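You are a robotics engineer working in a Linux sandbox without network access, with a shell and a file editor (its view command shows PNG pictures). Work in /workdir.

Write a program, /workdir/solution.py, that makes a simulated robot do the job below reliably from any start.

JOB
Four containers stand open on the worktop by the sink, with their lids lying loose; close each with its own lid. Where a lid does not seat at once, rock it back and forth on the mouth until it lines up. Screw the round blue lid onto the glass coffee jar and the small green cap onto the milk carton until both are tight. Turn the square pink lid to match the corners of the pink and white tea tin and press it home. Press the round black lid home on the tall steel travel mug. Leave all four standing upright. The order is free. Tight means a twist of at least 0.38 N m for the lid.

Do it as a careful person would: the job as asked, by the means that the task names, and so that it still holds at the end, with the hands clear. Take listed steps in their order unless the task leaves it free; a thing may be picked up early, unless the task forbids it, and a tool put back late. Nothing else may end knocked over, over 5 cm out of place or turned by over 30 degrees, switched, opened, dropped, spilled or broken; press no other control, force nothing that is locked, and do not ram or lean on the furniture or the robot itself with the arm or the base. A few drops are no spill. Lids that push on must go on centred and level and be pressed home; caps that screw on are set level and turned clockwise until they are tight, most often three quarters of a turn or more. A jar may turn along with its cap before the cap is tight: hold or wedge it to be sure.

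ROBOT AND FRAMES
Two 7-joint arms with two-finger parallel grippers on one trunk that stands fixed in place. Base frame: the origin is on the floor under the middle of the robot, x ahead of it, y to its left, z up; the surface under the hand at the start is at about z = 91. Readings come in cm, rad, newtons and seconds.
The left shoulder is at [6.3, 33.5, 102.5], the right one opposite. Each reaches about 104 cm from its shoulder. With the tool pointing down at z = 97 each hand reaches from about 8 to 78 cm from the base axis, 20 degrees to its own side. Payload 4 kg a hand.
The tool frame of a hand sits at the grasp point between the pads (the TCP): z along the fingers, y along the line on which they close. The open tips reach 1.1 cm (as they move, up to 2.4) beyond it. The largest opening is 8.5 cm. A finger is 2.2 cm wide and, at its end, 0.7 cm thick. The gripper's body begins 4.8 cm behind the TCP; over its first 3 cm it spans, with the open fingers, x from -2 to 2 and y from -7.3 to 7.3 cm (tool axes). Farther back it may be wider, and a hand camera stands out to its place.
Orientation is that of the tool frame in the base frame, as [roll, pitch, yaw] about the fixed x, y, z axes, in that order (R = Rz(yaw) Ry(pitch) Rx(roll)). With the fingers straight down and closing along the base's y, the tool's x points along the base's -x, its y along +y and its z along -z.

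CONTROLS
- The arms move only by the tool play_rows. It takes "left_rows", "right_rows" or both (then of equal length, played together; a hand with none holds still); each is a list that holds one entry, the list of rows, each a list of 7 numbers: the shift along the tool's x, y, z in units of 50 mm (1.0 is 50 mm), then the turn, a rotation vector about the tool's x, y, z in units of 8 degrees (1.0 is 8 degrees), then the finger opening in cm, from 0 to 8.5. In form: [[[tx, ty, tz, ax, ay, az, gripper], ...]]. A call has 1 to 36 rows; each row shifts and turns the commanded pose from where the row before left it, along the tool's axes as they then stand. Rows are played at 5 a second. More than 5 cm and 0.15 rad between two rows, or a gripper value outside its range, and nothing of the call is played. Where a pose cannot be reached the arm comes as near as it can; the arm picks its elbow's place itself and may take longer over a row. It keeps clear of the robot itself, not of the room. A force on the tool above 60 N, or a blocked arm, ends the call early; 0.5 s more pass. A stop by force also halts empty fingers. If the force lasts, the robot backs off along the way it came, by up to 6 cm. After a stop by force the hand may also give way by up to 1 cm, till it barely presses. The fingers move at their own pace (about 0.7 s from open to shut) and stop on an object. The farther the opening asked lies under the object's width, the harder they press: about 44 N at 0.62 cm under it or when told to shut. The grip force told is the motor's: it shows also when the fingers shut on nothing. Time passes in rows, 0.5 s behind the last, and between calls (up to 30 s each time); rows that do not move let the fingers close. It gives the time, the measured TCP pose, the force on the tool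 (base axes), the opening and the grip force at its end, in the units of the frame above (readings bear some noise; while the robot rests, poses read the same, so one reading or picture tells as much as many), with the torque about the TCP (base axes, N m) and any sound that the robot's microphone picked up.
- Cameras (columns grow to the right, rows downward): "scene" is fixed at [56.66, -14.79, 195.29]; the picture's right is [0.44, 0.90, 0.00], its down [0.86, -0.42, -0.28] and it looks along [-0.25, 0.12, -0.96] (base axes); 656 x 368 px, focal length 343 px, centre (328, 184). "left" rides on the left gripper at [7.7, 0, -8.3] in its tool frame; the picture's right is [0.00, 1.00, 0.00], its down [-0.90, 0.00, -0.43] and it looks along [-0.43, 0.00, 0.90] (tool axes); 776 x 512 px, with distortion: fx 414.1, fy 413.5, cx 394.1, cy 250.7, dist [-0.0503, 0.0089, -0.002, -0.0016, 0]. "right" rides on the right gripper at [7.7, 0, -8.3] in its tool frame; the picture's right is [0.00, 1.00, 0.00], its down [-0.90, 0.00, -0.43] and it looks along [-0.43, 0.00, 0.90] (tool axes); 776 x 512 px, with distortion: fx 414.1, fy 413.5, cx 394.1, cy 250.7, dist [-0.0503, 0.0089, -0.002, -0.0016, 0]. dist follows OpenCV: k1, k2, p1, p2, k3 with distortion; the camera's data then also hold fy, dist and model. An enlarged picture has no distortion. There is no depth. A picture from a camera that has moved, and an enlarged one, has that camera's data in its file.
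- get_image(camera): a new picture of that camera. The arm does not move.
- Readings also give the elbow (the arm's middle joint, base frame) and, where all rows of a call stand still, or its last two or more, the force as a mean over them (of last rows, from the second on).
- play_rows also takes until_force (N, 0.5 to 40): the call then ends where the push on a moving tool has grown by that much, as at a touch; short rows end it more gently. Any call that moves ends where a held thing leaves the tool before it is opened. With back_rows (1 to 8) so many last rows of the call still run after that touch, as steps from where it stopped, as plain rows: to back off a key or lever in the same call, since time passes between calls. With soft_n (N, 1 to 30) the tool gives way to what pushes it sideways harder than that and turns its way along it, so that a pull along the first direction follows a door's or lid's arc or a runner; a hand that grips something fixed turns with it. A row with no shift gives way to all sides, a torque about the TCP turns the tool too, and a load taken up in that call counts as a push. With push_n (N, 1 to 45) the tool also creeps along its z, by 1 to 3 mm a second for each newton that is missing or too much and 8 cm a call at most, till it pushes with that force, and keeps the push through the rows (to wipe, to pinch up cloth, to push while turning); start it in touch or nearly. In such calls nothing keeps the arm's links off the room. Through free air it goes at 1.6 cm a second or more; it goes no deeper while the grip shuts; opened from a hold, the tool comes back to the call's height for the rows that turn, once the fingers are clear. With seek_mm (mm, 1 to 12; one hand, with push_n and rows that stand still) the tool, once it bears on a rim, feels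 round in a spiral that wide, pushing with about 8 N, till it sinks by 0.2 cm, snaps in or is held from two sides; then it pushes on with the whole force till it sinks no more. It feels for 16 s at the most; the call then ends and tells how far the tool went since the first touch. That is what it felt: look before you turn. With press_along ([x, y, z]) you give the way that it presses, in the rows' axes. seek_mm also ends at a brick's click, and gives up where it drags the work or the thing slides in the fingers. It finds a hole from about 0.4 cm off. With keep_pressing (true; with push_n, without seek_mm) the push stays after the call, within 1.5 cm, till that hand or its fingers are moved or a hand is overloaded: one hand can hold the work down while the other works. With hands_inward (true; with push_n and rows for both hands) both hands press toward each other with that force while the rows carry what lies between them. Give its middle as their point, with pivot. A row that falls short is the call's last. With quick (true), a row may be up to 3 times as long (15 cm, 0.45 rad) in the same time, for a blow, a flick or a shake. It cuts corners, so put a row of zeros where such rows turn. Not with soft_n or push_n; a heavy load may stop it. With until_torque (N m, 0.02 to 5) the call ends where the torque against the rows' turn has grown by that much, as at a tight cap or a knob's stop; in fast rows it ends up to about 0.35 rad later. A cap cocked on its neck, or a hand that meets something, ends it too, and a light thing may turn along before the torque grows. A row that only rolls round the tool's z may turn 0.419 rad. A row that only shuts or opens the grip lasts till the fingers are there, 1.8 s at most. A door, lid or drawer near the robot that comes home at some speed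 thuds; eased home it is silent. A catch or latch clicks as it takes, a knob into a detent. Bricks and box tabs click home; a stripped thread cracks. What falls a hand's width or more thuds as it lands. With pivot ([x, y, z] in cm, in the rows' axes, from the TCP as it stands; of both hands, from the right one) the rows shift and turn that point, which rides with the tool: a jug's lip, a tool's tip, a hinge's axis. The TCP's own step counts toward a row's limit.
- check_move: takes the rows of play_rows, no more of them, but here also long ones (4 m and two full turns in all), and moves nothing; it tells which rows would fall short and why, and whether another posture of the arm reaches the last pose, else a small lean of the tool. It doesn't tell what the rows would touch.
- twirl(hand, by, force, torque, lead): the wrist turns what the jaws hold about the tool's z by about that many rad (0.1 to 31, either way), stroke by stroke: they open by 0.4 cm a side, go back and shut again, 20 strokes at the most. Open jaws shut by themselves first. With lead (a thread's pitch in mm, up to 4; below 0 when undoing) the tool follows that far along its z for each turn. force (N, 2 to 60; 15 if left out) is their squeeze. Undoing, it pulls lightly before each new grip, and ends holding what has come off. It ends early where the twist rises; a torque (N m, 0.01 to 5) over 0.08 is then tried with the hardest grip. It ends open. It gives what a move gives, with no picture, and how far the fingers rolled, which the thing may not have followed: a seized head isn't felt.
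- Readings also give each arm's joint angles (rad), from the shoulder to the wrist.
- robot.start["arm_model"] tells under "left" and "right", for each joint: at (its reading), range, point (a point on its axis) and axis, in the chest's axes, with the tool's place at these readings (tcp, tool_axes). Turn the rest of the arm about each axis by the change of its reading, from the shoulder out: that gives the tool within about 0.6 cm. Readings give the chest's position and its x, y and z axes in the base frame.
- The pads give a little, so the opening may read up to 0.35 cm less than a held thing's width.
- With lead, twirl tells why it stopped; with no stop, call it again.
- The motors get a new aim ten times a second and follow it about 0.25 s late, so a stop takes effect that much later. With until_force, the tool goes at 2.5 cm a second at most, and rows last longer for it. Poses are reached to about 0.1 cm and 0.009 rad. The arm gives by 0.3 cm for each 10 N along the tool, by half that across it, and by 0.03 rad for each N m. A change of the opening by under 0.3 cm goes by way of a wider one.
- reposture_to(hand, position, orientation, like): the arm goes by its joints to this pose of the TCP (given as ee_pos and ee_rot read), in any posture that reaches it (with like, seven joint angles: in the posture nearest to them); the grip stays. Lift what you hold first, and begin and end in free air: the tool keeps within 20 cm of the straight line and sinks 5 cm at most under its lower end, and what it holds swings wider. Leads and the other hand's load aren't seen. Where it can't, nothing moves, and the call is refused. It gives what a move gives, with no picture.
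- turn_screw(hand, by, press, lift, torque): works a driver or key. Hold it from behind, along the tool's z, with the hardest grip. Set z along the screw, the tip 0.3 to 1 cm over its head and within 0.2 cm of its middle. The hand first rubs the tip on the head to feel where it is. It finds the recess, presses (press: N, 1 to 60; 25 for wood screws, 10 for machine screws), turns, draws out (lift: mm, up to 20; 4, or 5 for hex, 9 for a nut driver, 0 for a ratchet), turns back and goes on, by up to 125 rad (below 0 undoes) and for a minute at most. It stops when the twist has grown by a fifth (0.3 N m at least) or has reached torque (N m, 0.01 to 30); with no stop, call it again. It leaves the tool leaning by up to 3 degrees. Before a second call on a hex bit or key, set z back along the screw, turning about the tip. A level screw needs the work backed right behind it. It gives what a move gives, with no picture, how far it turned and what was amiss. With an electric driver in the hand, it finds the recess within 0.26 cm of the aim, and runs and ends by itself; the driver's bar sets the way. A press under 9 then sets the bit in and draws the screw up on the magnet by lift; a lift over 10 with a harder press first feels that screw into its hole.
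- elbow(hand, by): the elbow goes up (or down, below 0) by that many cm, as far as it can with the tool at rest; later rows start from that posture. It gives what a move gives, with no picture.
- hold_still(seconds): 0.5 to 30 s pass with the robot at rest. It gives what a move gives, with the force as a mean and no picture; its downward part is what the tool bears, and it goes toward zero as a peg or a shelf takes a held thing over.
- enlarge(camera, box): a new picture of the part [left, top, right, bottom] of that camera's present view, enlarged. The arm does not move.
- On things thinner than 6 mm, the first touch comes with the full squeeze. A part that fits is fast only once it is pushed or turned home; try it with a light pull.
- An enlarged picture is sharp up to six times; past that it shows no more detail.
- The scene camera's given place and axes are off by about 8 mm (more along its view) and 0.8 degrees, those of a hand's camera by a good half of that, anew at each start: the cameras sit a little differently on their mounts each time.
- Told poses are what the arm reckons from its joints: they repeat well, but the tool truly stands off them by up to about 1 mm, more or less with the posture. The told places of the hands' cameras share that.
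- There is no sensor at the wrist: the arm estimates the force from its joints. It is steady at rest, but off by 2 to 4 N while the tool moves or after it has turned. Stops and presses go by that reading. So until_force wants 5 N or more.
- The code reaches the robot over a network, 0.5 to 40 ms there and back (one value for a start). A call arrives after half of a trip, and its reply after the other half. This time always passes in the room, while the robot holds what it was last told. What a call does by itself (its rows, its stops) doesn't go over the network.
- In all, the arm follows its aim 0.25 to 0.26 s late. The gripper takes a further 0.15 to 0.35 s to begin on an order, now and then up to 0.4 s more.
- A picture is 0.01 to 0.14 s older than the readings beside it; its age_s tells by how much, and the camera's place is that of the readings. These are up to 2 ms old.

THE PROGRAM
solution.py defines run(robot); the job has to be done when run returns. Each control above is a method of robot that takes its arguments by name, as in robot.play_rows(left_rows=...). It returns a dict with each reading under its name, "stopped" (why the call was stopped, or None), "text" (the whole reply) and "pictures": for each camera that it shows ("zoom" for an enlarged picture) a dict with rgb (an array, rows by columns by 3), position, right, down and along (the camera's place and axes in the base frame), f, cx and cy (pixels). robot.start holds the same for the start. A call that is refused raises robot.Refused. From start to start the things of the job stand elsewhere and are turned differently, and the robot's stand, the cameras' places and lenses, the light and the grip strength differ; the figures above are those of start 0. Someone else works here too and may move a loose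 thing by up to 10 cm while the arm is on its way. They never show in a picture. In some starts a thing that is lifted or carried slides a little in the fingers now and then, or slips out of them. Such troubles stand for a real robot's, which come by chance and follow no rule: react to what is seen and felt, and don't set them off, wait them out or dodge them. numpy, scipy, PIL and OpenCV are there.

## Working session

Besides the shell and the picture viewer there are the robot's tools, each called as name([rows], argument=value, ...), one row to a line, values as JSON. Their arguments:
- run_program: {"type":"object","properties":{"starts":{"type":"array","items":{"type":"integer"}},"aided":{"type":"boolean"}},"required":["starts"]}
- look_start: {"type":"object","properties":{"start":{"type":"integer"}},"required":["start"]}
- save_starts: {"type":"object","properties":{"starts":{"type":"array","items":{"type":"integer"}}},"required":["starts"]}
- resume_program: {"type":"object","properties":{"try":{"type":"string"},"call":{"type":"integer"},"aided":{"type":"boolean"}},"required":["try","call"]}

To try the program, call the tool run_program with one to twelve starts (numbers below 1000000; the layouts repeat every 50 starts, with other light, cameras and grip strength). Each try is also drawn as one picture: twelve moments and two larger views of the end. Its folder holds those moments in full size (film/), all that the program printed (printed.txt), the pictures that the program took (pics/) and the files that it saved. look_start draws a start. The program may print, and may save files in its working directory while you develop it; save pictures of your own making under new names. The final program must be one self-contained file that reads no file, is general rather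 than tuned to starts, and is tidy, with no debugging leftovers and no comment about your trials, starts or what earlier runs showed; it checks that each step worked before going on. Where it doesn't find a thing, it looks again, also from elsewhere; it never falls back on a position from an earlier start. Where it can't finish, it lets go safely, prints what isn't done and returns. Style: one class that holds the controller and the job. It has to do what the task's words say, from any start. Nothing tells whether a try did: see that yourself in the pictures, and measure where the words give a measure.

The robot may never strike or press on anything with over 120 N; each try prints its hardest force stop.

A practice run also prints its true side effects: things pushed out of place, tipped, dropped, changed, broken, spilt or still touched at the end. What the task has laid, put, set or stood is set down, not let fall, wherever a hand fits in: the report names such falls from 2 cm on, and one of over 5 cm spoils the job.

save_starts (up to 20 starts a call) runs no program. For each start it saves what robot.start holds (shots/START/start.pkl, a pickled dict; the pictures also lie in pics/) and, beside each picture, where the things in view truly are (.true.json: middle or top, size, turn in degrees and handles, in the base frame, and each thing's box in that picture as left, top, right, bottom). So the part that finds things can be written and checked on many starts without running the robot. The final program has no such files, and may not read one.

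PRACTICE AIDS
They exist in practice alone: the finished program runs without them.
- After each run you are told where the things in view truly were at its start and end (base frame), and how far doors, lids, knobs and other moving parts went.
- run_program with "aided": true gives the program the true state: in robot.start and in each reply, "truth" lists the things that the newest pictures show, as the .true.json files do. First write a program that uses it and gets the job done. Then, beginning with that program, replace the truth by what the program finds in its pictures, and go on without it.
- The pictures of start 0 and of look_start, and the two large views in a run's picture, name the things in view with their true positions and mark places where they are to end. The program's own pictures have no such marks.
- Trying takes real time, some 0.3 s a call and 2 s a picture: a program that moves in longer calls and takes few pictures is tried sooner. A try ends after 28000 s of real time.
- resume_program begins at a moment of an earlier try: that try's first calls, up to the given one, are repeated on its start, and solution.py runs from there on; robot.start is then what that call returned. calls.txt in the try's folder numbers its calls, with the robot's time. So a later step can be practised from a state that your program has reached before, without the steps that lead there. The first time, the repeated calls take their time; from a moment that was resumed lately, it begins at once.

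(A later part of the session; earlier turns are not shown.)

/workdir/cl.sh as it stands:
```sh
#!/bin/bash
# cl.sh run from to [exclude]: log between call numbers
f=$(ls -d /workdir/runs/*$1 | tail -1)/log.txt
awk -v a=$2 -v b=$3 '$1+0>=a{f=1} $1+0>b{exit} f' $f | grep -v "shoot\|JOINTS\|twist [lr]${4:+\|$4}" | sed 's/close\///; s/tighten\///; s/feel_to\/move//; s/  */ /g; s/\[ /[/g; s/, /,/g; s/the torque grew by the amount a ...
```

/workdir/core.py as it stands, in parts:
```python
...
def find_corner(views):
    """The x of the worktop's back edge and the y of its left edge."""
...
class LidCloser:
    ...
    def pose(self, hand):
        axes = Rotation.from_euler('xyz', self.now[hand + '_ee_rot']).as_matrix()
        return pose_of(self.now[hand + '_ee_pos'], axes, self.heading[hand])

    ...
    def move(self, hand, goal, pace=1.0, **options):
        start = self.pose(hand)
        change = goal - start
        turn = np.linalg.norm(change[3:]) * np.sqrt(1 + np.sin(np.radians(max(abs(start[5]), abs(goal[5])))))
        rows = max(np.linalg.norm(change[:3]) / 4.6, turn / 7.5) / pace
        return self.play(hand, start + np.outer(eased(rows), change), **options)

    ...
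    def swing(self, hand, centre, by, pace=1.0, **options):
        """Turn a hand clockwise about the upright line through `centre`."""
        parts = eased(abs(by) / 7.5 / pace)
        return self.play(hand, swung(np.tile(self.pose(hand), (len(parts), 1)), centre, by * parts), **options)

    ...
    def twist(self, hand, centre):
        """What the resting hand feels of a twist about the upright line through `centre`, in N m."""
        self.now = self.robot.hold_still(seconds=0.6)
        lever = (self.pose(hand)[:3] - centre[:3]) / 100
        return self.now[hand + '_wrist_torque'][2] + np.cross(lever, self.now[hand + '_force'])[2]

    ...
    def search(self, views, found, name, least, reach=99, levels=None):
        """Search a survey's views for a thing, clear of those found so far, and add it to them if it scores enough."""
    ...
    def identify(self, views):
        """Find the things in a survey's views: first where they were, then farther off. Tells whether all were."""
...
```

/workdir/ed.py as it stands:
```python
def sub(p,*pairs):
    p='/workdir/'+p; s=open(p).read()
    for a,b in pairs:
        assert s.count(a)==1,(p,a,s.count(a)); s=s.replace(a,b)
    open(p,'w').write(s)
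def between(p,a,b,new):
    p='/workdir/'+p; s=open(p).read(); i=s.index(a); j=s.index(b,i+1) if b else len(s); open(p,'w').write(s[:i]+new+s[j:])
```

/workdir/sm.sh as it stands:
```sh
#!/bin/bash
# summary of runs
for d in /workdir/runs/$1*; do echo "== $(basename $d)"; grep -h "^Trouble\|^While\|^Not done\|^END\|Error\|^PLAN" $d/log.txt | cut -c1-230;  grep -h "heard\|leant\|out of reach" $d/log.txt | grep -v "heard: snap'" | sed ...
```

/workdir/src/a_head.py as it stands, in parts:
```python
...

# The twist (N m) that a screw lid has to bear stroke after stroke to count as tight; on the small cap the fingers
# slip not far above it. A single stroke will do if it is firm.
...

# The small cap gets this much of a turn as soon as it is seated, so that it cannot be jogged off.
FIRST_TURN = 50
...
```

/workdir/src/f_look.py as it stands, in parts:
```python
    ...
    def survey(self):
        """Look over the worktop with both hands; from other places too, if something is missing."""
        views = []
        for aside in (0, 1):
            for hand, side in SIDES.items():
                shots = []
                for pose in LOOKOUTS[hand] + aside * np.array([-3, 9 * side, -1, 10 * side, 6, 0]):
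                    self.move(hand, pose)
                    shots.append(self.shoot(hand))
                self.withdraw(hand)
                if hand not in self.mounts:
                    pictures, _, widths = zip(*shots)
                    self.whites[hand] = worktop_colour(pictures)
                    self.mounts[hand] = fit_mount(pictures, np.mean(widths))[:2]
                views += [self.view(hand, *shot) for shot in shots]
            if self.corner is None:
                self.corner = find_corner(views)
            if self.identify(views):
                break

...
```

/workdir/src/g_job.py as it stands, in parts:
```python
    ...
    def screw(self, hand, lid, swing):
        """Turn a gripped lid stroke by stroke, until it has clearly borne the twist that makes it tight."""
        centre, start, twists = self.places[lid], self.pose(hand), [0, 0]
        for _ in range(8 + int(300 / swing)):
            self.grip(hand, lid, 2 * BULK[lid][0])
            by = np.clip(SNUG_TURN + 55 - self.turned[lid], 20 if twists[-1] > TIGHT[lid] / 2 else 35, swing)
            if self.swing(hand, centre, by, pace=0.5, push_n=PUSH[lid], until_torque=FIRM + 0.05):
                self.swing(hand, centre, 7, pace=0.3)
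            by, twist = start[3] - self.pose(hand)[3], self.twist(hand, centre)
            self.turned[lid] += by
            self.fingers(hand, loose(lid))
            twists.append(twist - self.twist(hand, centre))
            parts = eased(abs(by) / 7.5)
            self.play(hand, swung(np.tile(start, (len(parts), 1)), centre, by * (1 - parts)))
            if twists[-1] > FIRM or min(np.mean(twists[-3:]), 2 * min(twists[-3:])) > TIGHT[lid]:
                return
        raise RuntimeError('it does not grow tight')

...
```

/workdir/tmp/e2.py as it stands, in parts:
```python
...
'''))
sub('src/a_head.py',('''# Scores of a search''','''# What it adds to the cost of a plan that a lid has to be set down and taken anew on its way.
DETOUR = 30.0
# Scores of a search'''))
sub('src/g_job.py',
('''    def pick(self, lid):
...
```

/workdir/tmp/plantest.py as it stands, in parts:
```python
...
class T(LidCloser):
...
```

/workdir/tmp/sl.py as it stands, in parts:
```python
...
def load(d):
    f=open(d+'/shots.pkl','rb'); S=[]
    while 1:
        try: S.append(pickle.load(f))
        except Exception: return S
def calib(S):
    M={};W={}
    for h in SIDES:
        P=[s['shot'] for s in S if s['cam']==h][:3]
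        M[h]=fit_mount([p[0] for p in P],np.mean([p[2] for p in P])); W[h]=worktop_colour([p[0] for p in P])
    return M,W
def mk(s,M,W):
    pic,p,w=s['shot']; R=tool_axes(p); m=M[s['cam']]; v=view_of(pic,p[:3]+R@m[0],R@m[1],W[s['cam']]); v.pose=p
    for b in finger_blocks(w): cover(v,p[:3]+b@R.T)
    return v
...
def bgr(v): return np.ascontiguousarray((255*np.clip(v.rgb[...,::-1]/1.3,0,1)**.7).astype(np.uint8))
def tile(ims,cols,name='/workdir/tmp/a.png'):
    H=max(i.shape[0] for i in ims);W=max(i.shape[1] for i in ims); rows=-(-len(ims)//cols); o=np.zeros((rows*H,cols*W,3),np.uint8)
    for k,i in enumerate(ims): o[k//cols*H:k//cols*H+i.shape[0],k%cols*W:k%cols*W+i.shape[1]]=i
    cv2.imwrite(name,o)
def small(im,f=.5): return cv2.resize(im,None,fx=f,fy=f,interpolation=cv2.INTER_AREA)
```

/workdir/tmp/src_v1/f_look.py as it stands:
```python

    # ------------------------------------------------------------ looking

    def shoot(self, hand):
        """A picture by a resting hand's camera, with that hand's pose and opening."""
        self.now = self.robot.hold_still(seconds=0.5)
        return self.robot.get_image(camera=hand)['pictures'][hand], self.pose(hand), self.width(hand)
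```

run_program(starts=[55,59,60,61,64,66,68,69], aided=true)

```text
start 55: the program ran to its end; ended at 824 s after 459 calls; force stops 0; side effects: none; picture: runs/025_start55/film.png
truly, at the start (base frame, cm): coffee jar middle [40.2, -7.8, 99.1], turned 79.0 degrees; tea tin middle [39.2, -22.7, 96.6], turned 88.0 degrees; long life milk carton middle [57.1, 18.6, 101.1], turned -110.0 degrees; travel mug middle [46.4, 5.0, 98.6], turned -142.0 degrees; lid middle [30.0, -18.0, 91.9], turned 90.0 degrees; lid middle [28.0, -4.0, 92.3], turned 90.0 degrees; lid middle [28.0, 10.0, 91.5], turned 90.0 degrees; lid middle [28.0, 26.0, 92.5], turned 90.0 degrees; washing-up liquid pump middle [66.7, -24.4, 109.4], slid to -0.0 (shut 0.0, open 1.3); lid middle [72.0, -4.4, 112.0], turned 90.0 degrees; washing-up liquid middle [67.8, -24.4, 98.6], turned 90.0 degrees; water bottle middle [72.0, -4.4, 101.6], turned 90.0 degrees; top left service counter drawer middle [42.5, 8.4, 78.7], slid to 0.0 (shut 0.0, open 47.5)
truly, at the end (base frame, cm): coffee jar middle [40.3, -7.8, 99.1], turned 78.0 degrees; tea tin middle [39.4, -22.8, 96.6], turned 89.0 degrees; long life milk carton middle [56.9, 18.9, 101.1], turned -110.0 degrees; travel mug middle [46.4, 5.0, 98.6], turned -142.0 degrees; lid middle [39.4, -22.8, 101.7], turned 88.0 degrees; tap spout middle [65.0, -56.1, 118.2], turned to 0.0 degrees (shut 0.0, open 60.0); lid middle [56.9, 18.9, 111.1], turned -75.0 degrees
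truly, parts that move: washing-up liquid pump slides from 0 (shut) to 13 (open) mm: -0 at the start, -0 to -0 on the way, -0 at the end; top left service counter drawer slides from 0 (shut) to 475 (open) mm: 0 at the start, 0 to 0 on the way, 0 at the end; tap spout turns from 0 (shut) to 60 (open) degrees: 0 at the start, 0 to 0 on the way, 0 at the end; second left service counter drawer slides from 0 (shut) to 475 (open) mm: 0 at the start, 0 to 0 on the way, 0 at the end

start 59: the program ran to its end; ended at 767 s after 416 calls; force stops 0; side effects: none; picture: runs/025_start59/film.png
truly, at the start (base frame, cm): coffee jar middle [49.1, -9.2, 99.1], turned -141.0 degrees; tea tin middle [53.0, -34.7, 96.6], turned 111.0 degrees; long life milk carton middle [49.4, 5.0, 101.1], turned -126.0 degrees; travel mug middle [46.5, 21.1, 98.6], turned 138.0 degrees; lid middle [28.0, -14.0, 92.3], turned 90.0 degrees; lid middle [28.0, 16.0, 92.5], turned 90.0 degrees; lid middle [30.0, -28.0, 91.9], turned 90.0 degrees; washing-up liquid pump middle [61.7, -25.0, 109.4], slid to -0.0 (shut 0.0, open 1.3); lid middle [28.0, 0.0, 91.5], turned 90.0 degrees; lid middle [67.0, -5.0, 112.0], turned 90.0 degrees; washing-up liquid middle [62.8, -25.0, 98.6], turned 90.0 degrees; water bottle middle [67.0, -5.0, 101.6], turned 90.0 degrees
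truly, at the end (base frame, cm): coffee jar middle [49.2, -9.0, 99.1], turned -158.0 degrees; tea tin middle [53.1, -34.7, 96.6], turned 111.0 degrees; long life milk carton middle [49.1, 5.4, 101.1], turned -126.0 degrees; travel mug middle [46.5, 21.1, 98.6], turned 138.0 degrees; lid middle [53.1, -34.7, 101.7], turned 21.0 degrees; lid middle [46.5, 21.1, 107.0], turned 120.0 degrees; tap spout middle [65.0, -66.1, 118.2], turned to 0.0 degrees (shut 0.0, open 60.0); washing-up liquid pump middle [61.7, -25.0, 109.4], slid to -0.0 (shut 0.0, open 1.3)
truly, parts that move: washing-up liquid pump slides from 0 (shut) to 13 (open) mm: -0 at the start, -0 to -0 on the way, -0 at the end; tap spout turns from 0 (shut) to 60 (open) degrees: 0 at the start, 0 to 0 on the way, 0 at the end; top left service counter drawer slides from 0 (shut) to 475 (open) mm: 0 at the start, 0 to 0 on the way, 0 at the end; second left service counter drawer slides from 0 (shut) to 475 (open) mm: 0 at the start, 0 to 0 on the way, 0 at the end; tap lever turns from 0 (shut) to 40 (open) degrees: -0 at the start, -0 to -0 on the way, -0 at the end

start 60: the program ran to its end; ended at 771 s after 427 calls; force stops 0; side effects: none; picture: runs/025_start60/film.png
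truly, at the start (base frame, cm): coffee jar middle [72.1, -0.3, 99.1], turned -155.0 degrees; tea tin middle [66.2, -34.6, 96.6], turned -63.0 degrees; long life milk carton middle [66.5, -16.3, 101.1], turned -5.0 degrees; travel mug middle [53.8, 1.0, 98.6], turned 80.0 degrees; lid middle [38.0, -14.0, 92.3], turned 90.0 degrees; lid middle [40.0, -28.0, 91.9], turned 90.0 degrees; lid middle [38.0, 0.0, 91.5], turned 90.0 degrees
truly, at the end (base frame, cm): coffee jar middle [71.9, 0.0, 99.1], turned -160.0 degrees; tea tin middle [66.4, -34.7, 96.6], turned -63.0 degrees; long life milk carton middle [66.6, -16.1, 101.1], turned -12.0 degrees; travel mug middle [53.8, 1.0, 98.6], turned 80.0 degrees; lid middle [66.4, -34.7, 101.7], turned 27.0 degrees; lid middle [66.6, -16.1, 111.1], turned 145.0 degrees; washing-up liquid pump middle [79.1, -25.0, 109.4], slid to -0.0 (shut 0.0, open 1.3); tap spout middle [75.0, -66.1, 118.2], turned to 0.0 degrees (shut 0.0, open 60.0)
truly, parts that move: washing-up liquid pump slides from 0 (shut) to 13 (open) mm: -0 at the start, -0 to -0 on the way, -0 at the end; tap spout turns from 0 (shut) to 60 (open) degrees: 0 at the start, 0 to 0 on the way, 0 at the end; top left service counter drawer slides from 0 (shut) to 475 (open) mm: 0 at the start, 0 to 0 on the way, 0 at the end; second left service counter drawer slides from 0 (shut) to 475 (open) mm: 0 at the start, 0 to 0 on the way, 0 at the end; tap lever turns from 0 (shut) to 40 (open) degrees: -0 at the start, -0 to -0 on the way, -0 at the end

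start 61: the program ran to its end; ended at 753 s after 413 calls; force stops 0; side effects: none; picture: runs/025_start61/film.png
truly, at the start (base frame, cm): coffee jar middle [62.3, 9.8, 99.1], turned -64.0 degrees; tea tin middle [57.7, -13.7, 96.6], turned 150.0 degrees; long life milk carton middle [43.9, 7.4, 101.1], turned 157.0 degrees; travel mug middle [59.9, 24.7, 98.6], turned 11.0 degrees; lid middle [33.0, -9.0, 92.3], turned 90.0 degrees; lid middle [33.0, 21.0, 92.5], turned 90.0 degrees; lid middle [35.0, -23.0, 91.9], turned 90.0 degrees; washing-up liquid pump middle [67.5, -20.0, 109.4], slid to -0.0 (shut 0.0, open 1.3); lid middle [33.0, 5.0, 91.5], turned 90.0 degrees; lid middle [72.8, 0.0, 112.0], turned 90.0 degrees; washing-up liquid middle [68.6, -20.0, 98.6], turned 90.0 degrees
truly, at the end (base frame, cm): coffee jar middle [62.3, 9.8, 99.1], turned -65.0 degrees; tea tin middle [57.7, -13.7, 96.6], turned 150.0 degrees; long life milk carton middle [43.7, 7.4, 101.1], turned 157.0 degrees; travel mug middle [59.9, 24.7, 98.6], turned 11.0 degrees; tap spout middle [70.0, -61.1, 118.2], turned to 0.0 degrees (shut 0.0, open 60.0); lid middle [59.9, 24.7, 107.2], turned 150.0 degrees
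truly, parts that move: washing-up liquid pump slides from 0 (shut) to 13 (open) mm: -0 at the start, -0 to -0 on the way, -0 at the end; tap spout turns from 0 (shut) to 60 (open) degrees: 0 at the start, 0 to 0 on the way, 0 at the end; top left service counter drawer slides from 0 (shut) to 475 (open) mm: 0 at the start, 0 to 0 on the way, 0 at the end; second left service counter drawer slides from 0 (shut) to 475 (open) mm: 0 at the start, 0 to 0 on the way, 0 at the end

start 64: the program ran to its end; ended at 856 s after 483 calls; force stops 0; side effects: none; picture: runs/025_start64/film.png
truly, at the start (base frame, cm): coffee jar middle [48.3, -11.1, 99.1], turned 67.0 degrees; tea tin middle [54.0, -26.0, 96.6], turned 81.0 degrees; long life milk carton middle [60.8, 3.2, 101.1], turned -37.0 degrees; travel mug middle [56.4, 20.2, 98.6], turned 155.0 degrees; lid middle [28.0, 21.0, 92.5], turned 90.0 degrees; lid middle [28.0, 5.0, 91.5], turned 90.0 degrees; lid middle [28.0, -9.0, 92.3], turned 90.0 degrees; lid middle [30.0, -23.0, 91.9], turned 90.0 degrees; washing-up liquid pump middle [66.7, -27.5, 109.4], slid to -0.0 (shut 0.0, open 1.3); lid middle [72.0, -7.5, 112.0], turned 90.0 degrees; washing-up liquid middle [67.8, -27.5, 98.6], turned 90.0 degrees
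truly, at the end (base frame, cm): coffee jar middle [48.2, -11.0, 99.1], turned 65.0 degrees; tea tin middle [54.0, -26.0, 96.6], turned 81.0 degrees; long life milk carton middle [60.6, 2.9, 101.1], turned -36.0 degrees; travel mug middle [56.4, 20.2, 98.6], turned 155.0 degrees; lid middle [54.0, -26.0, 101.7], turned -10.0 degrees; lid middle [56.4, 20.2, 107.0], turned 150.0 degrees
truly, parts that move: washing-up liquid pump slides from 0 (shut) to 13 (open) mm: -0 at the start, -0 to -0 on the way, -0 at the end; tap spout turns from 0 (shut) to 60 (open) degrees: 0 at the start, 0 to 0 on the way, 0 at the end

start 66: the program ran to its end; ended at 823 s after 449 calls; force stops 0; side effects: none; picture: runs/025_start66/film.png
truly, at the start (base frame, cm): coffee jar middle [61.2, -11.8, 99.1], turned 156.0 degrees; tea tin middle [62.6, -28.0, 96.6], turned -134.0 degrees; long life milk carton middle [56.3, 2.8, 101.1], turned -169.0 degrees; travel mug middle [63.9, 18.1, 98.6], turned 59.0 degrees; lid middle [35.0, -23.0, 91.9], turned 90.0 degrees; lid middle [33.0, 21.0, 92.5], turned 90.0 degrees; lid middle [33.0, -9.0, 92.3], turned 90.0 degrees; lid middle [33.0, 5.0, 91.5], turned 90.0 degrees; washing-up liquid pump middle [71.7, -25.3, 109.4], slid to -0.0 (shut 0.0, open 1.3)
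truly, at the end (base frame, cm): coffee jar middle [61.3, -11.8, 99.1], turned 151.0 degrees; tea tin middle [62.7, -28.0, 96.6], turned -134.0 degrees; long life milk carton middle [56.3, 2.7, 101.1], turned -170.0 degrees; travel mug middle [63.9, 18.1, 98.6], turned 59.0 degrees; tap spout middle [70.0, -61.0, 118.2], turned to 0.0 degrees (shut 0.0, open 60.0)
truly, parts that move: washing-up liquid pump slides from 0 (shut) to 13 (open) mm: -0 at the start, -0 to -0 on the way, -0 at the end; tap spout turns from 0 (shut) to 60 (open) degrees: 0 at the start, 0 to 0 on the way, 0 at the end; top left service counter drawer slides from 0 (shut) to 475 (open) mm: 0 at the start, 0 to 0 on the way, 0 at the end; second left service counter drawer slides from 0 (shut) to 475 (open) mm: 0 at the start, 0 to 0 on the way, 0 at the end; tap lever turns from 0 (shut) to 40 (open) degrees: -0 at the start, -0 to -0 on the way, -0 at the end

start 68: the program ran to its end; ended at 792 s after 436 calls; force stops 0; side effects: none; picture: runs/025_start68/film.png
truly, at the start (base frame, cm): coffee jar middle [58.3, 6.8, 99.1], turned -46.0 degrees; tea tin middle [53.6, -26.0, 96.6], turned 7.0 degrees; long life milk carton middle [62.1, -11.3, 101.1], turned 100.0 degrees; travel mug middle [67.0, 20.3, 98.6], turned 111.0 degrees; lid middle [33.0, 21.0, 92.5], turned 90.0 degrees; lid middle [33.0, 5.0, 91.5], turned 90.0 degrees; lid middle [33.0, -9.0, 92.3], turned 90.0 degrees; lid middle [35.0, -23.0, 91.9], turned 90.0 degrees; washing-up liquid pump middle [71.7, -26.1, 109.4], slid to -0.0 (shut 0.0, open 1.3)
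truly, at the end (base frame, cm): coffee jar middle [58.4, 6.7, 99.1], turned -57.0 degrees; tea tin middle [53.6, -26.0, 96.6], turned 7.0 degrees; long life milk carton middle [61.8, -11.5, 101.1], turned 100.0 degrees; travel mug middle [67.0, 20.3, 98.6], turned 111.0 degrees; lid middle [53.6, -26.0, 101.7], turned 7.0 degrees
truly, parts that move: washing-up liquid pump slides from 0 (shut) to 13 (open) mm: -0 at the start, -0 to -0 on the way, -0 at the end; tap spout turns from 0 (shut) to 60 (open) degrees: 0 at the start, 0 to 0 on the way, 0 at the end

start 69: the program ran to its end; ended at 731 s after 405 calls; force stops 0; side effects: none; picture: runs/025_start69/film.png
truly, at the start (base frame, cm): coffee jar middle [65.9, -1.1, 99.1], turned -178.0 degrees; tea tin middle [55.0, -23.6, 96.6], turned 52.0 degrees; long life milk carton middle [77.2, 25.7, 101.1], turned 112.0 degrees; travel mug middle [64.5, 25.7, 98.6], turned -101.0 degrees; lid middle [38.0, -9.0, 92.3], turned 90.0 degrees; lid middle [38.0, 21.0, 92.5], turned 90.0 degrees; lid middle [38.0, 5.0, 91.5], turned 90.0 degrees; lid middle [40.0, -23.0, 91.9], turned 90.0 degrees
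truly, at the end (base frame, cm): coffee jar middle [66.0, -1.2, 99.1], turned 172.0 degrees; tea tin middle [55.1, -23.6, 96.6], turned 52.0 degrees; long life milk carton middle [77.1, 25.7, 101.1], turned 112.0 degrees; travel mug middle [64.5, 25.7, 98.6], turned -101.0 degrees; lid middle [55.1, -23.6, 101.7], turned 52.0 degrees
truly, parts that move: washing-up liquid pump slides from 0 (shut) to 13 (open) mm: -0 at the start, -0 to -0 on the way, -0 at the end
```

```bash
cd /workdir && ./sm.sh 025 5; grep -c . tmp/synth.txt; grep NONE tmp/synth.txt | cut -c1-220
```

```text
== 025_start55
PLAN left [-50.   0.  64.  10.] 125.0 28.0 40.0 spin 0 10.1
PLAN left [ 0.   0.  75.   7.5] 82.5 40.0 75.0 spin 135 7.0
PLAN left [ 0.   0.  75.   7.5] 82.5 40.0 75.0 spin 0 3.9
END closed {'black', 'blue', 'pink', 'green'} real 1277 robot 824.0 {'pink': 100.8, 'black': 105.5, 'blue': 105.0, 'green': 110.5}
0.08(0) 0.07(0) -0.04(0) 0.05(0) 0.18(0) -0.20(0) 0.68(0) 0.82(0) 
== 025_start59
PLAN right [70.  0. 73.  7.] -85.0 15.0 40.0 spin 0 5.6
PLAN left [   0. -180.  -60.   10.] 90.0 28.0 120.0 spin 60 8.3
PLAN left [   0. -180.  -60.   10.] 105.0 28.0 120.0 spin 0 5.8
END closed {'black', 'green', 'pink', 'blue'} real 1182 robot 766.7 {'pink': 100.8, 'black': 105.5, 'blue': 105.0, 'green': 110.5}
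-0.02(0) 0.07(0) -0.07(0) -0.01(0) -0.08(0) 0.01(0) 0.45(0) 0.89(0) 0.64(0) 
== 025_start60
PLAN left [-90.   0.  87.  10.] 65.0 40.0 40.0 spin 0 5.9
PLAN right [-180.     0.    75.     7.5] -25.0 40.0 40.0 spin 0 5.2
While clearing the hands: a pose is out of reach of the right hand.
While clearing the hands: a pose is out of reach of the right hand.
While clearing the hands: a pose is out of reach of the right hand.
While clearing the hands: a pose is out of reach of the right hand.
END closed {'pink', 'black', 'green', 'blue'} real 1227 robot 771.1 {'pink': 100.8, 'black': 105.5, 'blue': 105.0, 'green': 110.6}
383 707.0 job/regroup/survey/move  ['right hand out of reach, approached as far as the arm can: row 9 (row 9: joint 6, 7 at its end (1 is at the shoulder); short by 0.8 cm and 0.035 rad)']
While clearing the hands: a pose is out of reach of the right hand.
396 728.2 job/regroup/survey/move  ['right hand out of reach, approached as far as the arm can: row 9 (row 9: joint 6, 7 at its end (1 is at the shoulder); short by 0.8 cm and 0.035 rad)']
While clearing the hands: a pose is out of reach of the right hand.
409 749.8 job/regroup/survey/move  ['right hand out of reach, approached as far as the arm can: row 9 (row 9: joint 6, 7 at its end (1 is at the shoulder); short by 0.9 cm and 0.035 rad)']
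0.12(0) 0.06(0) -0.20(0) -0.09(0) 0.18(0) 0.06(0) 0.91(0) -0.03(0) -0.01(0) 0.04(0) 0.28(0) 0.15(0) 0.27(0) 
== 025_start61
PLAN right [70.  0. 64. 10.] -70.0 28.0 40.0 spin 0 8.3
PLAN left [-180.     0.    75.     7.5] 90.0 15.0 120.0 spin 60 5.7
PLAN right [ 0.  0. 75. 13.] -37.5 15.0 75.0 spin 0 3.3
END closed {'blue', 'black', 'pink', 'green'} real 1168 robot 752.8 {'pink': 100.8, 'black': 105.7, 'blue': 105.1, 'green': 110.5}
0.01(0) -0.10(0) 0.09(0) 0.15(0) -0.04(0) -0.10(0) 0.71(0) 0.74(0) 
== 025_start64
PLAN left [-80.   0.  73.  10.] 110.0 28.0 40.0 spin 0 5.5
PLAN left [ 0.   0.  88.   7.5] 67.5 28.0 75.0 spin 150 7.2
PLAN left [ 0.   0.  88.   7.5] 67.5 28.0 75.0 spin 0 4.4
END closed {'green', 'pink', 'blue', 'black'} real 1344 robot 856.2 {'pink': 100.8, 'black': 105.5, 'blue': 105.1, 'green': 110.5}
0.06(0) 0.01(0) 0.08(0) 0.07(0) 0.03(0) 0.02(0) 0.55(0) 0.73(0) 0.37(0) 0.41(0) 0.37(0) 
== 025_start66
PLAN right [ 0.  0. 87.  7.] -10.0 28.0 40.0 spin 0 8.3
PLAN left [ 0.   0.  75.   7.5] 90.0 28.0 120.0 spin 75 7.1
PLAN left [ 0.   0.  75.   7.5] 90.0 28.0 120.0 spin 0 4.3
END closed {'green', 'blue', 'black', 'pink'} real 1252 robot 822.9 {'pink': 100.8, 'black': 105.5, 'blue': 105.0, 'green': 110.5}
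0.02(0) 0.12(0) -0.04(0) 0.12(0) 0.08(0) -0.01(0) 0.81(0) 0.48(0) 0.49(0) 0.51(0) 
== 025_start68
PLAN right [20.  0. 87.  7.] 20.0 15.0 40.0 spin 0 5.6
PLAN left [ 0.   0.  88.   7.5] 75.0 28.0 120.0 spin 120 6.2
PLAN left [ 0.   0.  88.   7.5] 75.0 28.0 120.0 spin 0 3.3
END closed {'green', 'pink', 'blue', 'black'} real 1214 robot 791.7 {'pink': 100.8, 'black': 105.5, 'blue': 105.0, 'green': 110.5}
0.01(0) 0.03(0) 0.11(0) 0.06(0) 0.09(0) 0.02(0) 0.34(0) 0.89(0) 0.24(0) 0.62(0) 0.30(0) 
== 025_start69
PLAN left [-20.   0.  87.   7.] 5.0 28.0 40.0 spin 0 5.2
PLAN left [-180.     0.    88.     7.5] 65.0 64.0 40.0 spin 0 8.1
END closed {'pink', 'black', 'blue', 'green'} real 1162 robot 730.9 {'pink': 100.8, 'black': 105.7, 'blue': 105.0, 'green': 110.6}
0.05(0) 0.00(0) 0.10(0) -0.02(0) -0.08(0) 0.09(0) 0.30(0) 1.61(0) 0.16(0) 0.21(0) 0.19(0) 0.26(0) 
155
57 pin r 12 90 c2.0 | bla l 22 -105 c2.2 | blu r 12 75 c1.3 | HOLD l [-50, 0, 80, 7] T 15 -25 40 s0 c6.9 | gre r 22 90 c1.6 | HOLD NONE 11s
84 pin r 12 90 c1.4 | bla l 12 -60 c1.5 | blu r 22 75 c2.3 | HOLD NONE | gre l 32 -90 c2.0 | HOLD l [0, 0, 88, 7] T 40 68 75 s60 c6.4 10s
113 pin r 12 90 c2.1 | bla l 12 -90 c1.5 | blu r 22 60 c3.5 | HOLD NONE | gre r 12 60 c1.4 | HOLD l [0, 0, 75, 10] T 15 90 120 s135 c6.5 11s
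116 pin r 12 90 c1.7 | bla l 12 -90 c1.5 | blu r 22 105 c1.7 | HOLD NONE | gre l 22 -105 c1.6 | HOLD l [-180, 0, 88, 7] T 28 68 75 s0 c3.7 8s
132 pin r 12 90 c1.5 | bla l 32 -90 c2.1 | blu r 32 75 c2.4 | HOLD NONE | gre r 32 75 c1.7 | HOLD l [-180, 0, 62, 7] T 28 38 75 s0 c5.7 7s
```

```bash
cd /workdir && cat > tmp/turn.py <<'EOF'
import re,sys,glob
# true turn of each screw lid relative to its container, after each stroke
for d in sorted(glob.glob('/workdir/runs/'+sys.argv[1]+'*')):
    L=open(d+'/log.txt').read().split('\n')
    for lid,c in (('blue','jar'),('green','carton')):
        if len(sys.argv)>2 and lid!=sys.argv[2]: continue
        y={}; tot=None; out=[]; tw=[]; z=0; act=False; plan=''; P=''
        for l in L:
            if l.startswith('PLAN'): P=l.split(']')[1].split()[1:3]
            for n in (lid,c):
                m=re.search(n+r'\[[^\]]*\]y(-?\d+)t(\d+)z([\d.]+)',l)
                if m:
                    v=int(m[1]); dv=(v-y.get(n,v)+180)%360-180; y[n]=v
                    if tot is not None: tot+=-dv if n==lid else dv
                    if n==lid: z=m[3]
            if l.startswith('DEPTH '+lid): tot=0; act=True
            elif l.startswith('DEPTH'): act=False
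            if act and l.startswith('TWIST'):
                tw.append(float(l.split()[1])); plan=P
                if len(tw)%2==0: out.append(f'{tot}:{tw[-2]-tw[-1]:.2f}')
        print(d[-11:],lid,plan,' '.join(out[-6:]),'end',tot,z)
EOF
python tmp/turn.py "02[345]" green; python tmp/turn.py 018 green; python tmp/turn.py "025" blue;  grep -n "Tight\|tight" runs/025_start60/calls.txt | head -3; ls runs/025_start60
```

```text
023_start52 green ['28.0', '75.0'] 126:0.06 201:0.10 270:0.20 270:0.41 270:0.38 end 270 110.5
023_start56 green   end None 91.0
24_start103 green ['40.0', '75.0'] 270:0.49 270:0.81 end 270 110.5
24_start104 green ['40.0', '75.0'] 125:-0.04 -24:0.03 50:0.35 124:0.39 182:0.51 end 182 110.6
024_start56 green ['15.0', '120.0'] 271:0.62 271:0.77 end 271 110.5
024_start57 green ['28.0', '120.0'] 169:-0.17 270:0.87 end 270 110.5
025_start55 green ['40.0', '75.0'] 271:0.82 end 270 110.5
025_start59 green ['28.0', '120.0'] 270:0.64 end 270 110.5
025_start60 green ['40.0', '40.0'] 87:-0.03 125:-0.01 165:0.04 202:0.28 241:0.15 271:0.27 end 271 110.6
025_start61 green ['15.0', '75.0'] 269:0.74 end 270 110.5
025_start64 green ['28.0', '75.0'] 270:0.37 270:0.41 270:0.37 end 270 110.5
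025_start66 green ['28.0', '120.0'] 270:0.48 269:0.49 269:0.51 end 269 110.5
025_start68 green ['28.0', '120.0'] 269:0.24 269:0.62 269:0.30 end 269 110.5
025_start69 green ['64.0', '40.0'] 90:0.16 129:0.21 169:0.19 207:0.26 end 207 110.6
/018_start0 green ['40.0', '75.0'] 125:0.15 199:0.03 270:0.46 270:0.56 end 270 110.5
018_start51 green ['28.0', '120.0'] 270:0.19 270:0.47 270:0.26 270:0.10 270:0.40 270:0.50 end 270 110.5
018_start53 green ['28.0', '75.0'] 271:0.90 end 271 110.5
018_start67 green ['40.0', '75.0'] 270:0.55 271:0.43 end 271 110.5
025_start55 blue ['28.0', '40.0'] 81:0.07 120:-0.04 160:0.05 200:0.18 240:-0.20 270:0.68 end 270 105.0
025_start59 blue ['15.0', '40.0'] 119:-0.07 159:-0.01 199:-0.08 239:0.01 269:0.45 269:0.89 end 269 105.0
025_start60 blue ['40.0', '40.0'] 80:0.06 120:-0.20 160:-0.09 201:0.18 241:0.06 271:0.91 end 271 105.0
025_start61 blue ['28.0', '40.0'] 80:-0.10 120:0.09 159:0.15 199:-0.04 239:-0.10 267:0.71 end 267 105.1
025_start64 blue ['28.0', '40.0'] 120:0.08 159:0.07 199:0.03 239:0.02 265:0.55 270:0.73 end 270 105.1
025_start66 blue ['28.0', '40.0'] 79:0.12 119:-0.04 159:0.12 199:0.08 239:-0.01 270:0.81 end 270 105.0
025_start68 blue ['15.0', '40.0'] 118:0.11 158:0.06 198:0.09 237:0.02 265:0.34 271:0.89 end 271 105.0
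025_start69 blue ['28.0', '40.0'] 120:0.10 159:-0.02 199:-0.08 239:0.09 265:0.30 270:1.61 end 270 105.0
calls.txt
film
film.png
log.txt
pics
printed.txt
shots.pkl
solution.py
```

```bash
cd /workdir; for r in 025_start69 024_start56 024_start103; do grep "screw/swing\|TWIST" runs/$r/log.txt | grep -B4 -A1 "TWIST 1\.\|TWIST 0\.9" | sed 's/job.close.tighten.//; s/  */ /g' | cut -c1-220; echo; done; W=200 ./cl.sh 025_start60 355 384 "move\|withdraw"
```

```text
TWIST 0.33 {'blue': 240, 'green': 0, 'pink': 0, 'black': 0}
TWIST 0.03 {'blue': 271, 'green': 0, 'pink': 0, 'black': 0}
264 477.3 screw/swing r [ 65.83 -1.14 107.72 -3.15 28.19 0.43] F [-0.1, -0.8, -0.2] T [0.04, -0.11, 0.0] w 6.47 jar[66.1, -1.2, 99.2]y173t0z91.0 blue[66.1, -1.2, 106.4]y126t0z105.1 ['stopped in row 5 (right hand): the to
265 479.0 screw/swing r [ 65.74 -1.02 107.74 -7.18 28.02 0.18] F [-2.4, -2.1, -2.0] T [0.1, -0.41, 1.49] w 6.47 jar[66.0, -1.1, 99.2]y169t0z91.0 blue[66.0, -1.1, 106.4]y122t0z105.0 
TWIST 1.41 {'blue': 271, 'green': 0, 'pink': 0, 'black': 0}
TWIST -0.2 {'blue': 283, 'green': 0, 'pink': 0, 'black': 0}

TWIST 0.09 {'blue': 150, 'green': 0, 'black': 0}
TWIST 0.04 {'blue': 225, 'green': 0, 'black': 0}
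622 1294.7 screw/swing r [ 61.85 -22.45 107.04 -40.94 15.7 0.69] F [-0.9, 2.8, 0.0] T [-0.21, -0.11, -0.13] w 6.49 jar[62.1, -22.5, 99.2]y-136t0z91.0 blue[62.0, -22.5, 106.4]y89t0z105.0 ['stopped in row 17 (right hand): 
623 1296.4 screw/swing r [ 61.87 -22.4 107.04 -45.1 15.93 0.36] F [-2.6, -0.7, -0.7] T [-0.48, -0.32, 1.44] w 6.45 jar[62.0, -22.5, 99.2]y-140t0z91.0 blue[62.1, -22.5, 106.4]y85t0z105.0 
TWIST 1.39 {'blue': 225, 'green': 0, 'black': 0}
TWIST 0.15 {'blue': 277, 'green': 0, 'black': 0}

TWIST -0.03 {'blue': 150, 'green': 0, 'pink': 0, 'black': 0}
TWIST -0.04 {'blue': 225, 'green': 0, 'pink': 0, 'black': 0}
325 584.4 screw/swing r [ 57.52 -12.43 106.93 -22.49 14.9 0.09] F [1.3, 2.0, 0.9] T [0.01, 0.12, -0.09] w 6.48 jar[58.0, -12.6, 99.2]y42t0z91.0 blue[58.0, -12.7, 106.4]y161t0z105.0 ['stopped in row 14 (right hand): the t
326 586.1 screw/swing r [ 57.52 -12.38 106.94 -27.04 14.67 -0.2 ] F [-0.1, 0.2, 0.8] T [-0.21, 0.26, 1.06] w 6.48 jar[58.0, -12.7, 99.2]y39t0z91.0 blue[58.0, -12.6, 106.4]y156t0z105.0 
TWIST 1.07 {'blue': 225, 'green': 0, 'pink': 0, 'black': 0}
TWIST -0.1 {'blue': 275, 'green': 0, 'pink': 0, 'black': 0}

355 653.1 job/screw/swing l [66.18 -15.31 112.75 -65.28 40.51 0.37] F [1.0,0.0,5.6] T [0.04,0.0,0.18] w 2.72 carton[66.5,-16.2,101.2]y-12t0z91.0 green[66.5,-16.2,111.1]y174t0z110.6 
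TWIST 0.11 {'blue': 274,'green': 210,'pink': 0,'black': 0}
357 656.0 job/screw/fingers l [66.2 -15.29 112.74 -65.32 40.51 0.33] F [-0.9,-1.3,-0.2] T [0.19,-0.09,-0.02] w 4.12 carton[66.5,-16.1,101.1]y-12t0z91.0 green[66.5,-16.1,111.1]y175t0z110.6 
TWIST -0.04 {'blue': 274,'green': 250,'pink': 0,'black': 0}
359 659.3 job/screw l [65.68 -15.68 112.64 -25.79 40. 0.82] F [-0.8,-0.3,0.5] T [0.1,0.06,0.0] w 4.12 
360 660.8 job/screw/grip/fingers l [65.66 -15.66 112.76 -25.8 40.11 0.6 ] F [-0.5,-0.1,0.9] T [0.02,-0.01,-0.03] w 2.67 carton[66.5,-16.1,101.2]y-12t0z91.0 green[66.5,-16.2,111.1]y175t0z110.6 
361 665.4 job/screw/swing l [66.09 -15.27 112.77 -60.52 40.4 0.59] F [0.7,-1.5,5.6] T [-0.09,0.17,0.28] w 2.67 carton[66.5,-16.1,101.2]y-13t0z91.0 green[66.5,-16.2,111.1]y144t0z110.6 
TWIST 0.26 {'blue': 274,'green': 250,'pink': 0,'black': 0}
363 668.2 job/screw/fingers l [66.12 -15.24 112.75 -60.85 40.39 0.33] F [-1.2,-0.5,0.0] T [0.05,-0.18,-0.06] w 4.12 carton[66.5,-16.1,101.1]y-12t0z91.0 green[66.5,-16.1,111.1]y145t0z110.6 
TWIST -0.01 {'blue': 274,'green': 285,'pink': 0,'black': 0}
365 671.3 job/screw l [65.66 -15.67 112.75 -25.68 39.83 1.08] F [-0.1,-0.1,0.1] T [0.0,0.02,0.02] w 4.12 carton[66.6,-16.1,101.1]y-12t0z91.0 green[66.6,-16.1,111.1]y145t0z110.6 
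While clearing the hands: a pose is out of reach of the right hand.
```

```bash
cd /workdir && cat > tmp/idt.py <<'EOF'
import sys; sys.path.insert(0,'/workdir/tmp')
from sl import *
from plantest import T
d=glob.glob('runs/'+sys.argv[1])[0]; S=load(d); M,W=calib(S)
G=[s for s in S if 'survey' in s['tag']]; 
t=T(); t.corner=find_corner([mk(s,M,W) for s in G[:6]])
G=[s for s in G if s['n']>=int(sys.argv[2])][:6]; print([s['n'] for s in G])
V=[mk(s,M,W) for s in G]; t.places=G[0]['places']; t.closed=set(sys.argv[3].split(',')); t.seated=set(t.closed)
import core
_f=core.find
def f(v,n,*a,**k):
    r=_f(v,n,*a,**k); print(n,r[0],round(r[1],2)); return r
core.find=f
print(t.identify(V),t.seated)
tile([small(bgr(v),.55) for v in V],3)
EOF
python tmp/idt.py 025_start60 350 pink,black,blue,green; for d in runs/025*; do grep -c "get_image.*survey" $d/log.txt; done
```

```text
[374, 377, 380, 387, 390, 393]
carton [ 66.6 -16.   91.  168. ] 0.97
soap [ 80.2 -25.2  91.    0. ] 0.49
bottle [84.2 -5.  91.   0. ] 1.21
black [ 54.1   1.  105.5   0. ] 0.95
pink [ 66.  -33.9 100.8  30. ] 0.69
blue [ 72.1   0.1 105.2   0. ] 1.09
soap [ 80.2 -25.2  91.    0. ] 0.49
True {'green', 'black', 'blue', 'pink'}
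30
30
36
30
30
30
30
30
```

```bash
cd /workdir && for r in 59 68; do grep "jar\[" runs/025_start$r/log.txt | sed 's/job.close.//; s/ [lr] \[.* w [0-9.]*//; s/  */ /g; s/\[.stopped.*/STOP/' | awk '{print $1,$3,$4,$5,$6,$NF}' | cut -c1-110 | tail -24; echo; done; grep "carton\[" runs/025_start60/log.txt | sed 's/job.close.//; s/ [lr] \[.* w [0-9.]*//; s/  */ /g; s/\[.stopped.*/STOP/' | cut -c1-120 | head -8
```

```text
182 tighten/screw/swing jar[49.1, -9.2, 99.2]y-141t0z91.0 106.6]y20t0z105.3
184 tighten/screw/fingers jar[49.1, -9.2, 99.1]y-141t0z91.0 106.6]y20t0z105.3
188 tighten/screw/swing jar[49.1, -9.2, 99.2]y-141t0z91.0 106.6]y-20t0z105.3
190 tighten/screw/fingers jar[49.1, -9.2, 99.1]y-141t0z91.0 106.6]y-20t0z105.3
193 tighten/screw/grip/fingers jar[49.1, -9.2, 99.2]y-141t0z91.0 99.2]y-141t0z91.0
195 tighten/screw/twist jar[49.0, -9.2, 99.2]y-141t0z91.0 106.5]y-60t0z105.2
196 tighten/screw/fingers jar[49.1, -9.2, 99.1]y-141t0z91.0 106.5]y-60t0z105.2
199 tighten/screw/grip/fingers jar[49.1, -9.2, 99.2]y-141t0z91.0 99.2]y-141t0z91.0
200 tighten/screw/swing jar[49.0, -9.2, 99.2]y-141t0z91.0 106.5]y-100t0z105.2
202 tighten/screw/fingers jar[49.1, -9.2, 99.1]y-141t0z91.0 106.5]y-100t0z105.2
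205 tighten/screw/grip/fingers jar[49.1, -9.2, 99.2]y-141t0z91.0 99.2]y-141t0z91.0
209 tighten/screw/twist jar[49.1, -9.2, 99.1]y-141t0z91.0 99.1]y-141t0z91.0
212 tighten/screw/swing jar[49.1, -9.2, 99.2]y-141t0z91.0 106.4]y-180t0z105.1
214 tighten/screw/fingers jar[49.1, -9.2, 99.1]y-141t0z91.0 106.4]y-180t0z105.1
218 tighten/screw/swing jar[49.2, -9.1, 99.2]y-150t0z91.0 106.4]y141t0z105.0
219 tighten/screw/twist jar[49.2, -9.1, 99.1]y-150t0z91.0 106.3]y141t0z105.0
220 tighten/screw/fingers jar[49.2, -8.9, 99.2]y-149t0z91.0 106.4]y142t0z105.1
223 tighten/screw/grip/fingers jar[49.1, -8.9, 99.2]y-149t1z91.0 106.4]y142t1z105.0
224 tighten/screw/swing jar[49.1, -8.9, 99.2]y-154t0z91.0 STOP
225 tighten/screw/swing jar[49.2, -9.0, 99.2]y-159t0z91.0 106.4]y131t0z105.0
227 tighten/screw/fingers jar[49.2, -8.9, 99.2]y-158t0z91.0 106.4]y133t0z105.0
229 tighten/screw jar[49.2, -9.0, 99.2]y-158t0z91.0 99.2]y-158t0z91.0
231 clear/withdraw/rise/move jar[49.2, -8.9, 99.2]y-158t0z91.0 99.2]y-158t0z91.0
233 clear/withdraw/fingers jar[49.2, -9.0, 99.1]y-158t0z91.0 106.3]y133t0z105.0

209 tighten/screw/grip/fingers jar[58.4, 6.8, 99.2]y-46t0z91.0 99.2]y-46t0z91.0
212 tighten/screw/fingers jar[58.4, 6.9, 99.1]y-46t0z91.0 106.5]y17t0z105.2
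215 tighten/screw/grip/fingers jar[58.4, 6.8, 99.2]y-46t0z91.0 106.5]y16t0z105.2
216 tighten/screw/swing jar[58.4, 6.7, 99.2]y-46t0z91.0 106.5]y-23t0z105.2
218 tighten/screw/fingers jar[58.4, 6.9, 99.1]y-46t0z91.0 106.5]y-23t0z105.2
221 tighten/screw/grip/fingers jar[58.5, 6.7, 99.2]y-46t0z91.0 106.5]y-23t0z105.2
224 tighten/screw/fingers jar[58.4, 6.9, 99.1]y-46t0z91.0 106.4]y-63t0z105.1
227 tighten/screw/grip/fingers jar[58.4, 6.8, 99.1]y-46t0z91.0 106.4]y-63t0z105.1
228 tighten/screw/swing jar[58.4, 6.8, 99.2]y-46t0z91.0 106.4]y-102t0z105.1
230 tighten/screw/fingers jar[58.4, 6.9, 99.1]y-46t0z91.0 106.4]y-102t0z105.1
231 tighten/screw/twist jar[58.4, 6.9, 99.2]y-46t0z91.0 99.2]y-46t0z91.0
232 tighten/screw jar[58.4, 6.8, 99.1]y-46t0z91.0 106.4]y-102t0z105.1
233 tighten/screw/grip/fingers jar[58.4, 6.8, 99.2]y-46t0z91.0 99.2]y-46t0z91.0
234 tighten/screw/swing jar[58.4, 6.8, 99.2]y-47t0z91.0 STOP
235 tighten/screw/swing jar[58.5, 6.8, 99.1]y-52t0z91.0 106.4]y-136t0z105.1
236 tighten/screw/twist jar[58.5, 6.8, 99.2]y-52t0z91.0 99.2]y-52t0z91.0
241 tighten/screw/swing jar[58.5, 6.8, 99.2]y-57t0z91.0 STOP
242 tighten/screw/swing jar[58.5, 6.7, 99.2]y-59t0z91.0 106.4]y-148t0z105.0
244 tighten/screw/fingers jar[58.4, 6.8, 99.1]y-57t0z91.0 106.3]y-147t0z105.0
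246 tighten/screw jar[58.4, 6.7, 99.1]y-57t0z91.0 106.3]y-147t0z105.0
247 clear/withdraw/move jar[58.4, 6.7, 99.2]y-57t0z91.0 106.4]y-147t0z105.0
248 clear/withdraw/rise/move jar[58.4, 6.7, 99.1]y-57t0z91.0 106.3]y-147t0z105.0
249 clear/withdraw/move jar[58.4, 6.7, 99.2]y-57t0z91.0 106.4]y-147t0z105.0
250 clear/withdraw/fingers jar[58.4, 6.7, 99.1]y-57t0z91.0 106.3]y-147t0z105.0

296 541.4 put/seat/rock/move carton[66.5, -16.4, 101.2]y-5t1z91.0 green[66.5, -16.5, 111.9]y58t15z110.9 
297 544.6 put/seat/rock/move carton[66.6, -16.6, 101.2]y-6t0z91.0 green[66.6, -16.6, 111.4]y60t1z110.8 
298 546.1 put/seat/sink/move carton[66.6, -16.3, 101.2]y-8t0z91.0 green[66.7, -16.3, 111.4]y60t1z110.8 
300 551.6 put/swing carton[66.6, -16.1, 101.2]y-12t0z91.0 green[66.6, -16.1, 111.4]y10t0z110.8 
301 553.8 put/fingers carton[66.6, -16.1, 101.1]y-12t0z91.0 
316 588.9 tighten/reach_for/approach/glance/look/shoot carton[66.6, -16.1, 101.2]y-12t0z91.0 
318 590.5 tighten/reach_for/approach/feel_to/move carton[66.6, -16.1, 101.1]y-12t0z91.0 
321 593.3 tighten/take/fingers carton[66.6, -16.1, 101.2]y-12t0z91.0 
```

```bash
cd /workdir && cat > tmp/e3.py <<'EOF'
import sys; sys.path.insert(0,'/workdir')
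from ed import *
between('src/a_head.py','# The twist (N m) that a screw lid','# The small cap gets this much',
'''# A level screw lid turns freely this far before it grows snug.
SNUG_TURN = 230

# A screw lid is tight once it bears a firm twist (N m). The fingers may slip under that, above all on the small
# cap; then a lesser twist will do, but only after they have turned well past the end of the thread.
FIRM = 0.63
TIGHT = {'blue': 0.43, 'green': 0.22}
FULL_TURN = {'blue': 278, 'green': 350}

''')
sub('src/g_job.py',
('''        centre, start, twists = self.places[lid], self.pose(hand), [0, 0]
        for _ in range(8 + int(300 / swing)):
''','''        centre, start, borne = self.places[lid], self.pose(hand), 0
        for _ in range(7 + int(FULL_TURN[lid] / swing)):
'''),
('''            by = np.clip(SNUG_TURN + 55 - self.turned[lid], 20 if twists[-1] > TIGHT[lid] / 2 else 35, swing)
''','''            by = np.clip(FULL_TURN[lid] + 5 - self.turned[lid], 15 if borne > TIGHT[lid] / 2 else 30, swing)
'''),
('''                self.swing(hand, centre, 7, pace=0.3)
''','''                self.swing(hand, centre, 6, pace=0.3)
'''),
('''            twists.append(twist - self.twist(hand, centre))
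''','''            before, borne = borne, twist - self.twist(hand, centre)
'''),
('''            if twists[-1] > FIRM or min(np.mean(twists[-3:]), 2 * min(twists[-3:])) > TIGHT[lid]:
''','''            enough = TIGHT[lid] if self.turned[lid] > FULL_TURN[lid] else FIRM
            if borne > enough and (self.turned[lid] > SNUG_TURN or before > enough):
'''))
sub('src/f_look.py',('''                    self.move(hand, pose)
''','''                    self.move(hand, pose, may_fall_short=True)
'''))
EOF
python tmp/e3.py && sed -n 48,66p src/a_head.py && ./build.sh; sleep 420; grep -c . tmp/synth.txt; grep NONE tmp/synth.txt | cut -c1-200; grep -o "c[0-9.]* | gre" tmp/synth.txt | tr -d 'c|gre ' | sort -n | tail -30 | tr '\n' ' '
```

```text
PUSH = {'pink': 6, 'black': 6, 'blue': 8, 'green': 6}
SEATED = {'pink': 1.2, 'black': 0.6, 'blue': 1.95, 'green': 0.45}
HOME = {'pink': 1.5, 'black': 0.8, 'blue': 2.15, 'green': 0.75}

# A level screw lid turns freely this far before it grows snug.
SNUG_TURN = 230

# A screw lid is tight once it bears a firm twist (N m). The fingers may slip under that, above all on the small
# cap; then a lesser twist will do, but only after they have turned well past the end of the thread.
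FIRM = 0.63
TIGHT = {'blue': 0.43, 'green': 0.22}
FULL_TURN = {'blue': 278, 'green': 350}

# The small cap gets this much of a turn as soon as it is seated, so that it cannot be jogged off.
FIRST_TURN = 50

# What it adds to the cost of a plan that a lid has to be set down and taken anew on its way.
DETOUR = 30.0

1502 core.py
200
57 pin r 12 90 c2.0 | bla l 22 -105 c2.2 | blu r 12 75 c1.3 | HOLD l [-50, 0, 80, 7] T 15 -25 40 s0 c6.9 | gre r 22 90 c1.6 | HOLD NONE 11s
84 pin r 12 90 c1.4 | bla l 12 -60 c1.5 | blu r 22 75 c2.3 | HOLD NONE | gre l 32 -90 c2.0 | HOLD l [0, 0, 88, 7] T 40 68 75 s60 c6.4 10s
113 pin r 12 90 c2.1 | bla l 12 -90 c1.5 | blu r 22 60 c3.5 | HOLD NONE | gre r 12 60 c1.4 | HOLD l [0, 0, 75, 10] T 15 90 120 s135 c6.5 11s
116 pin r 12 90 c1.7 | bla l 12 -90 c1.5 | blu r 22 105 c1.7 | HOLD NONE | gre l 22 -105 c1.6 | HOLD l [-180, 0, 88, 7] T 28 68 75 s0 c3.7 8s
132 pin r 12 90 c1.5 | bla l 32 -90 c2.1 | blu r 32 75 c2.4 | HOLD NONE | gre r 32 75 c1.7 | HOLD l [-180, 0, 62, 7] T 28 38 75 s0 c5.7 7s
6.8 6.8 6.8 6.9 6.9 7.0 7.1 7.3 7.3 7.6 7.6 7.7 7.8 8.1 8.3 8.3 8.7 9.1 9.3 9.6 9.7 9.7 9.7 9.8 10.3 10.3 10.6 10.7 11.1 11.3 
```

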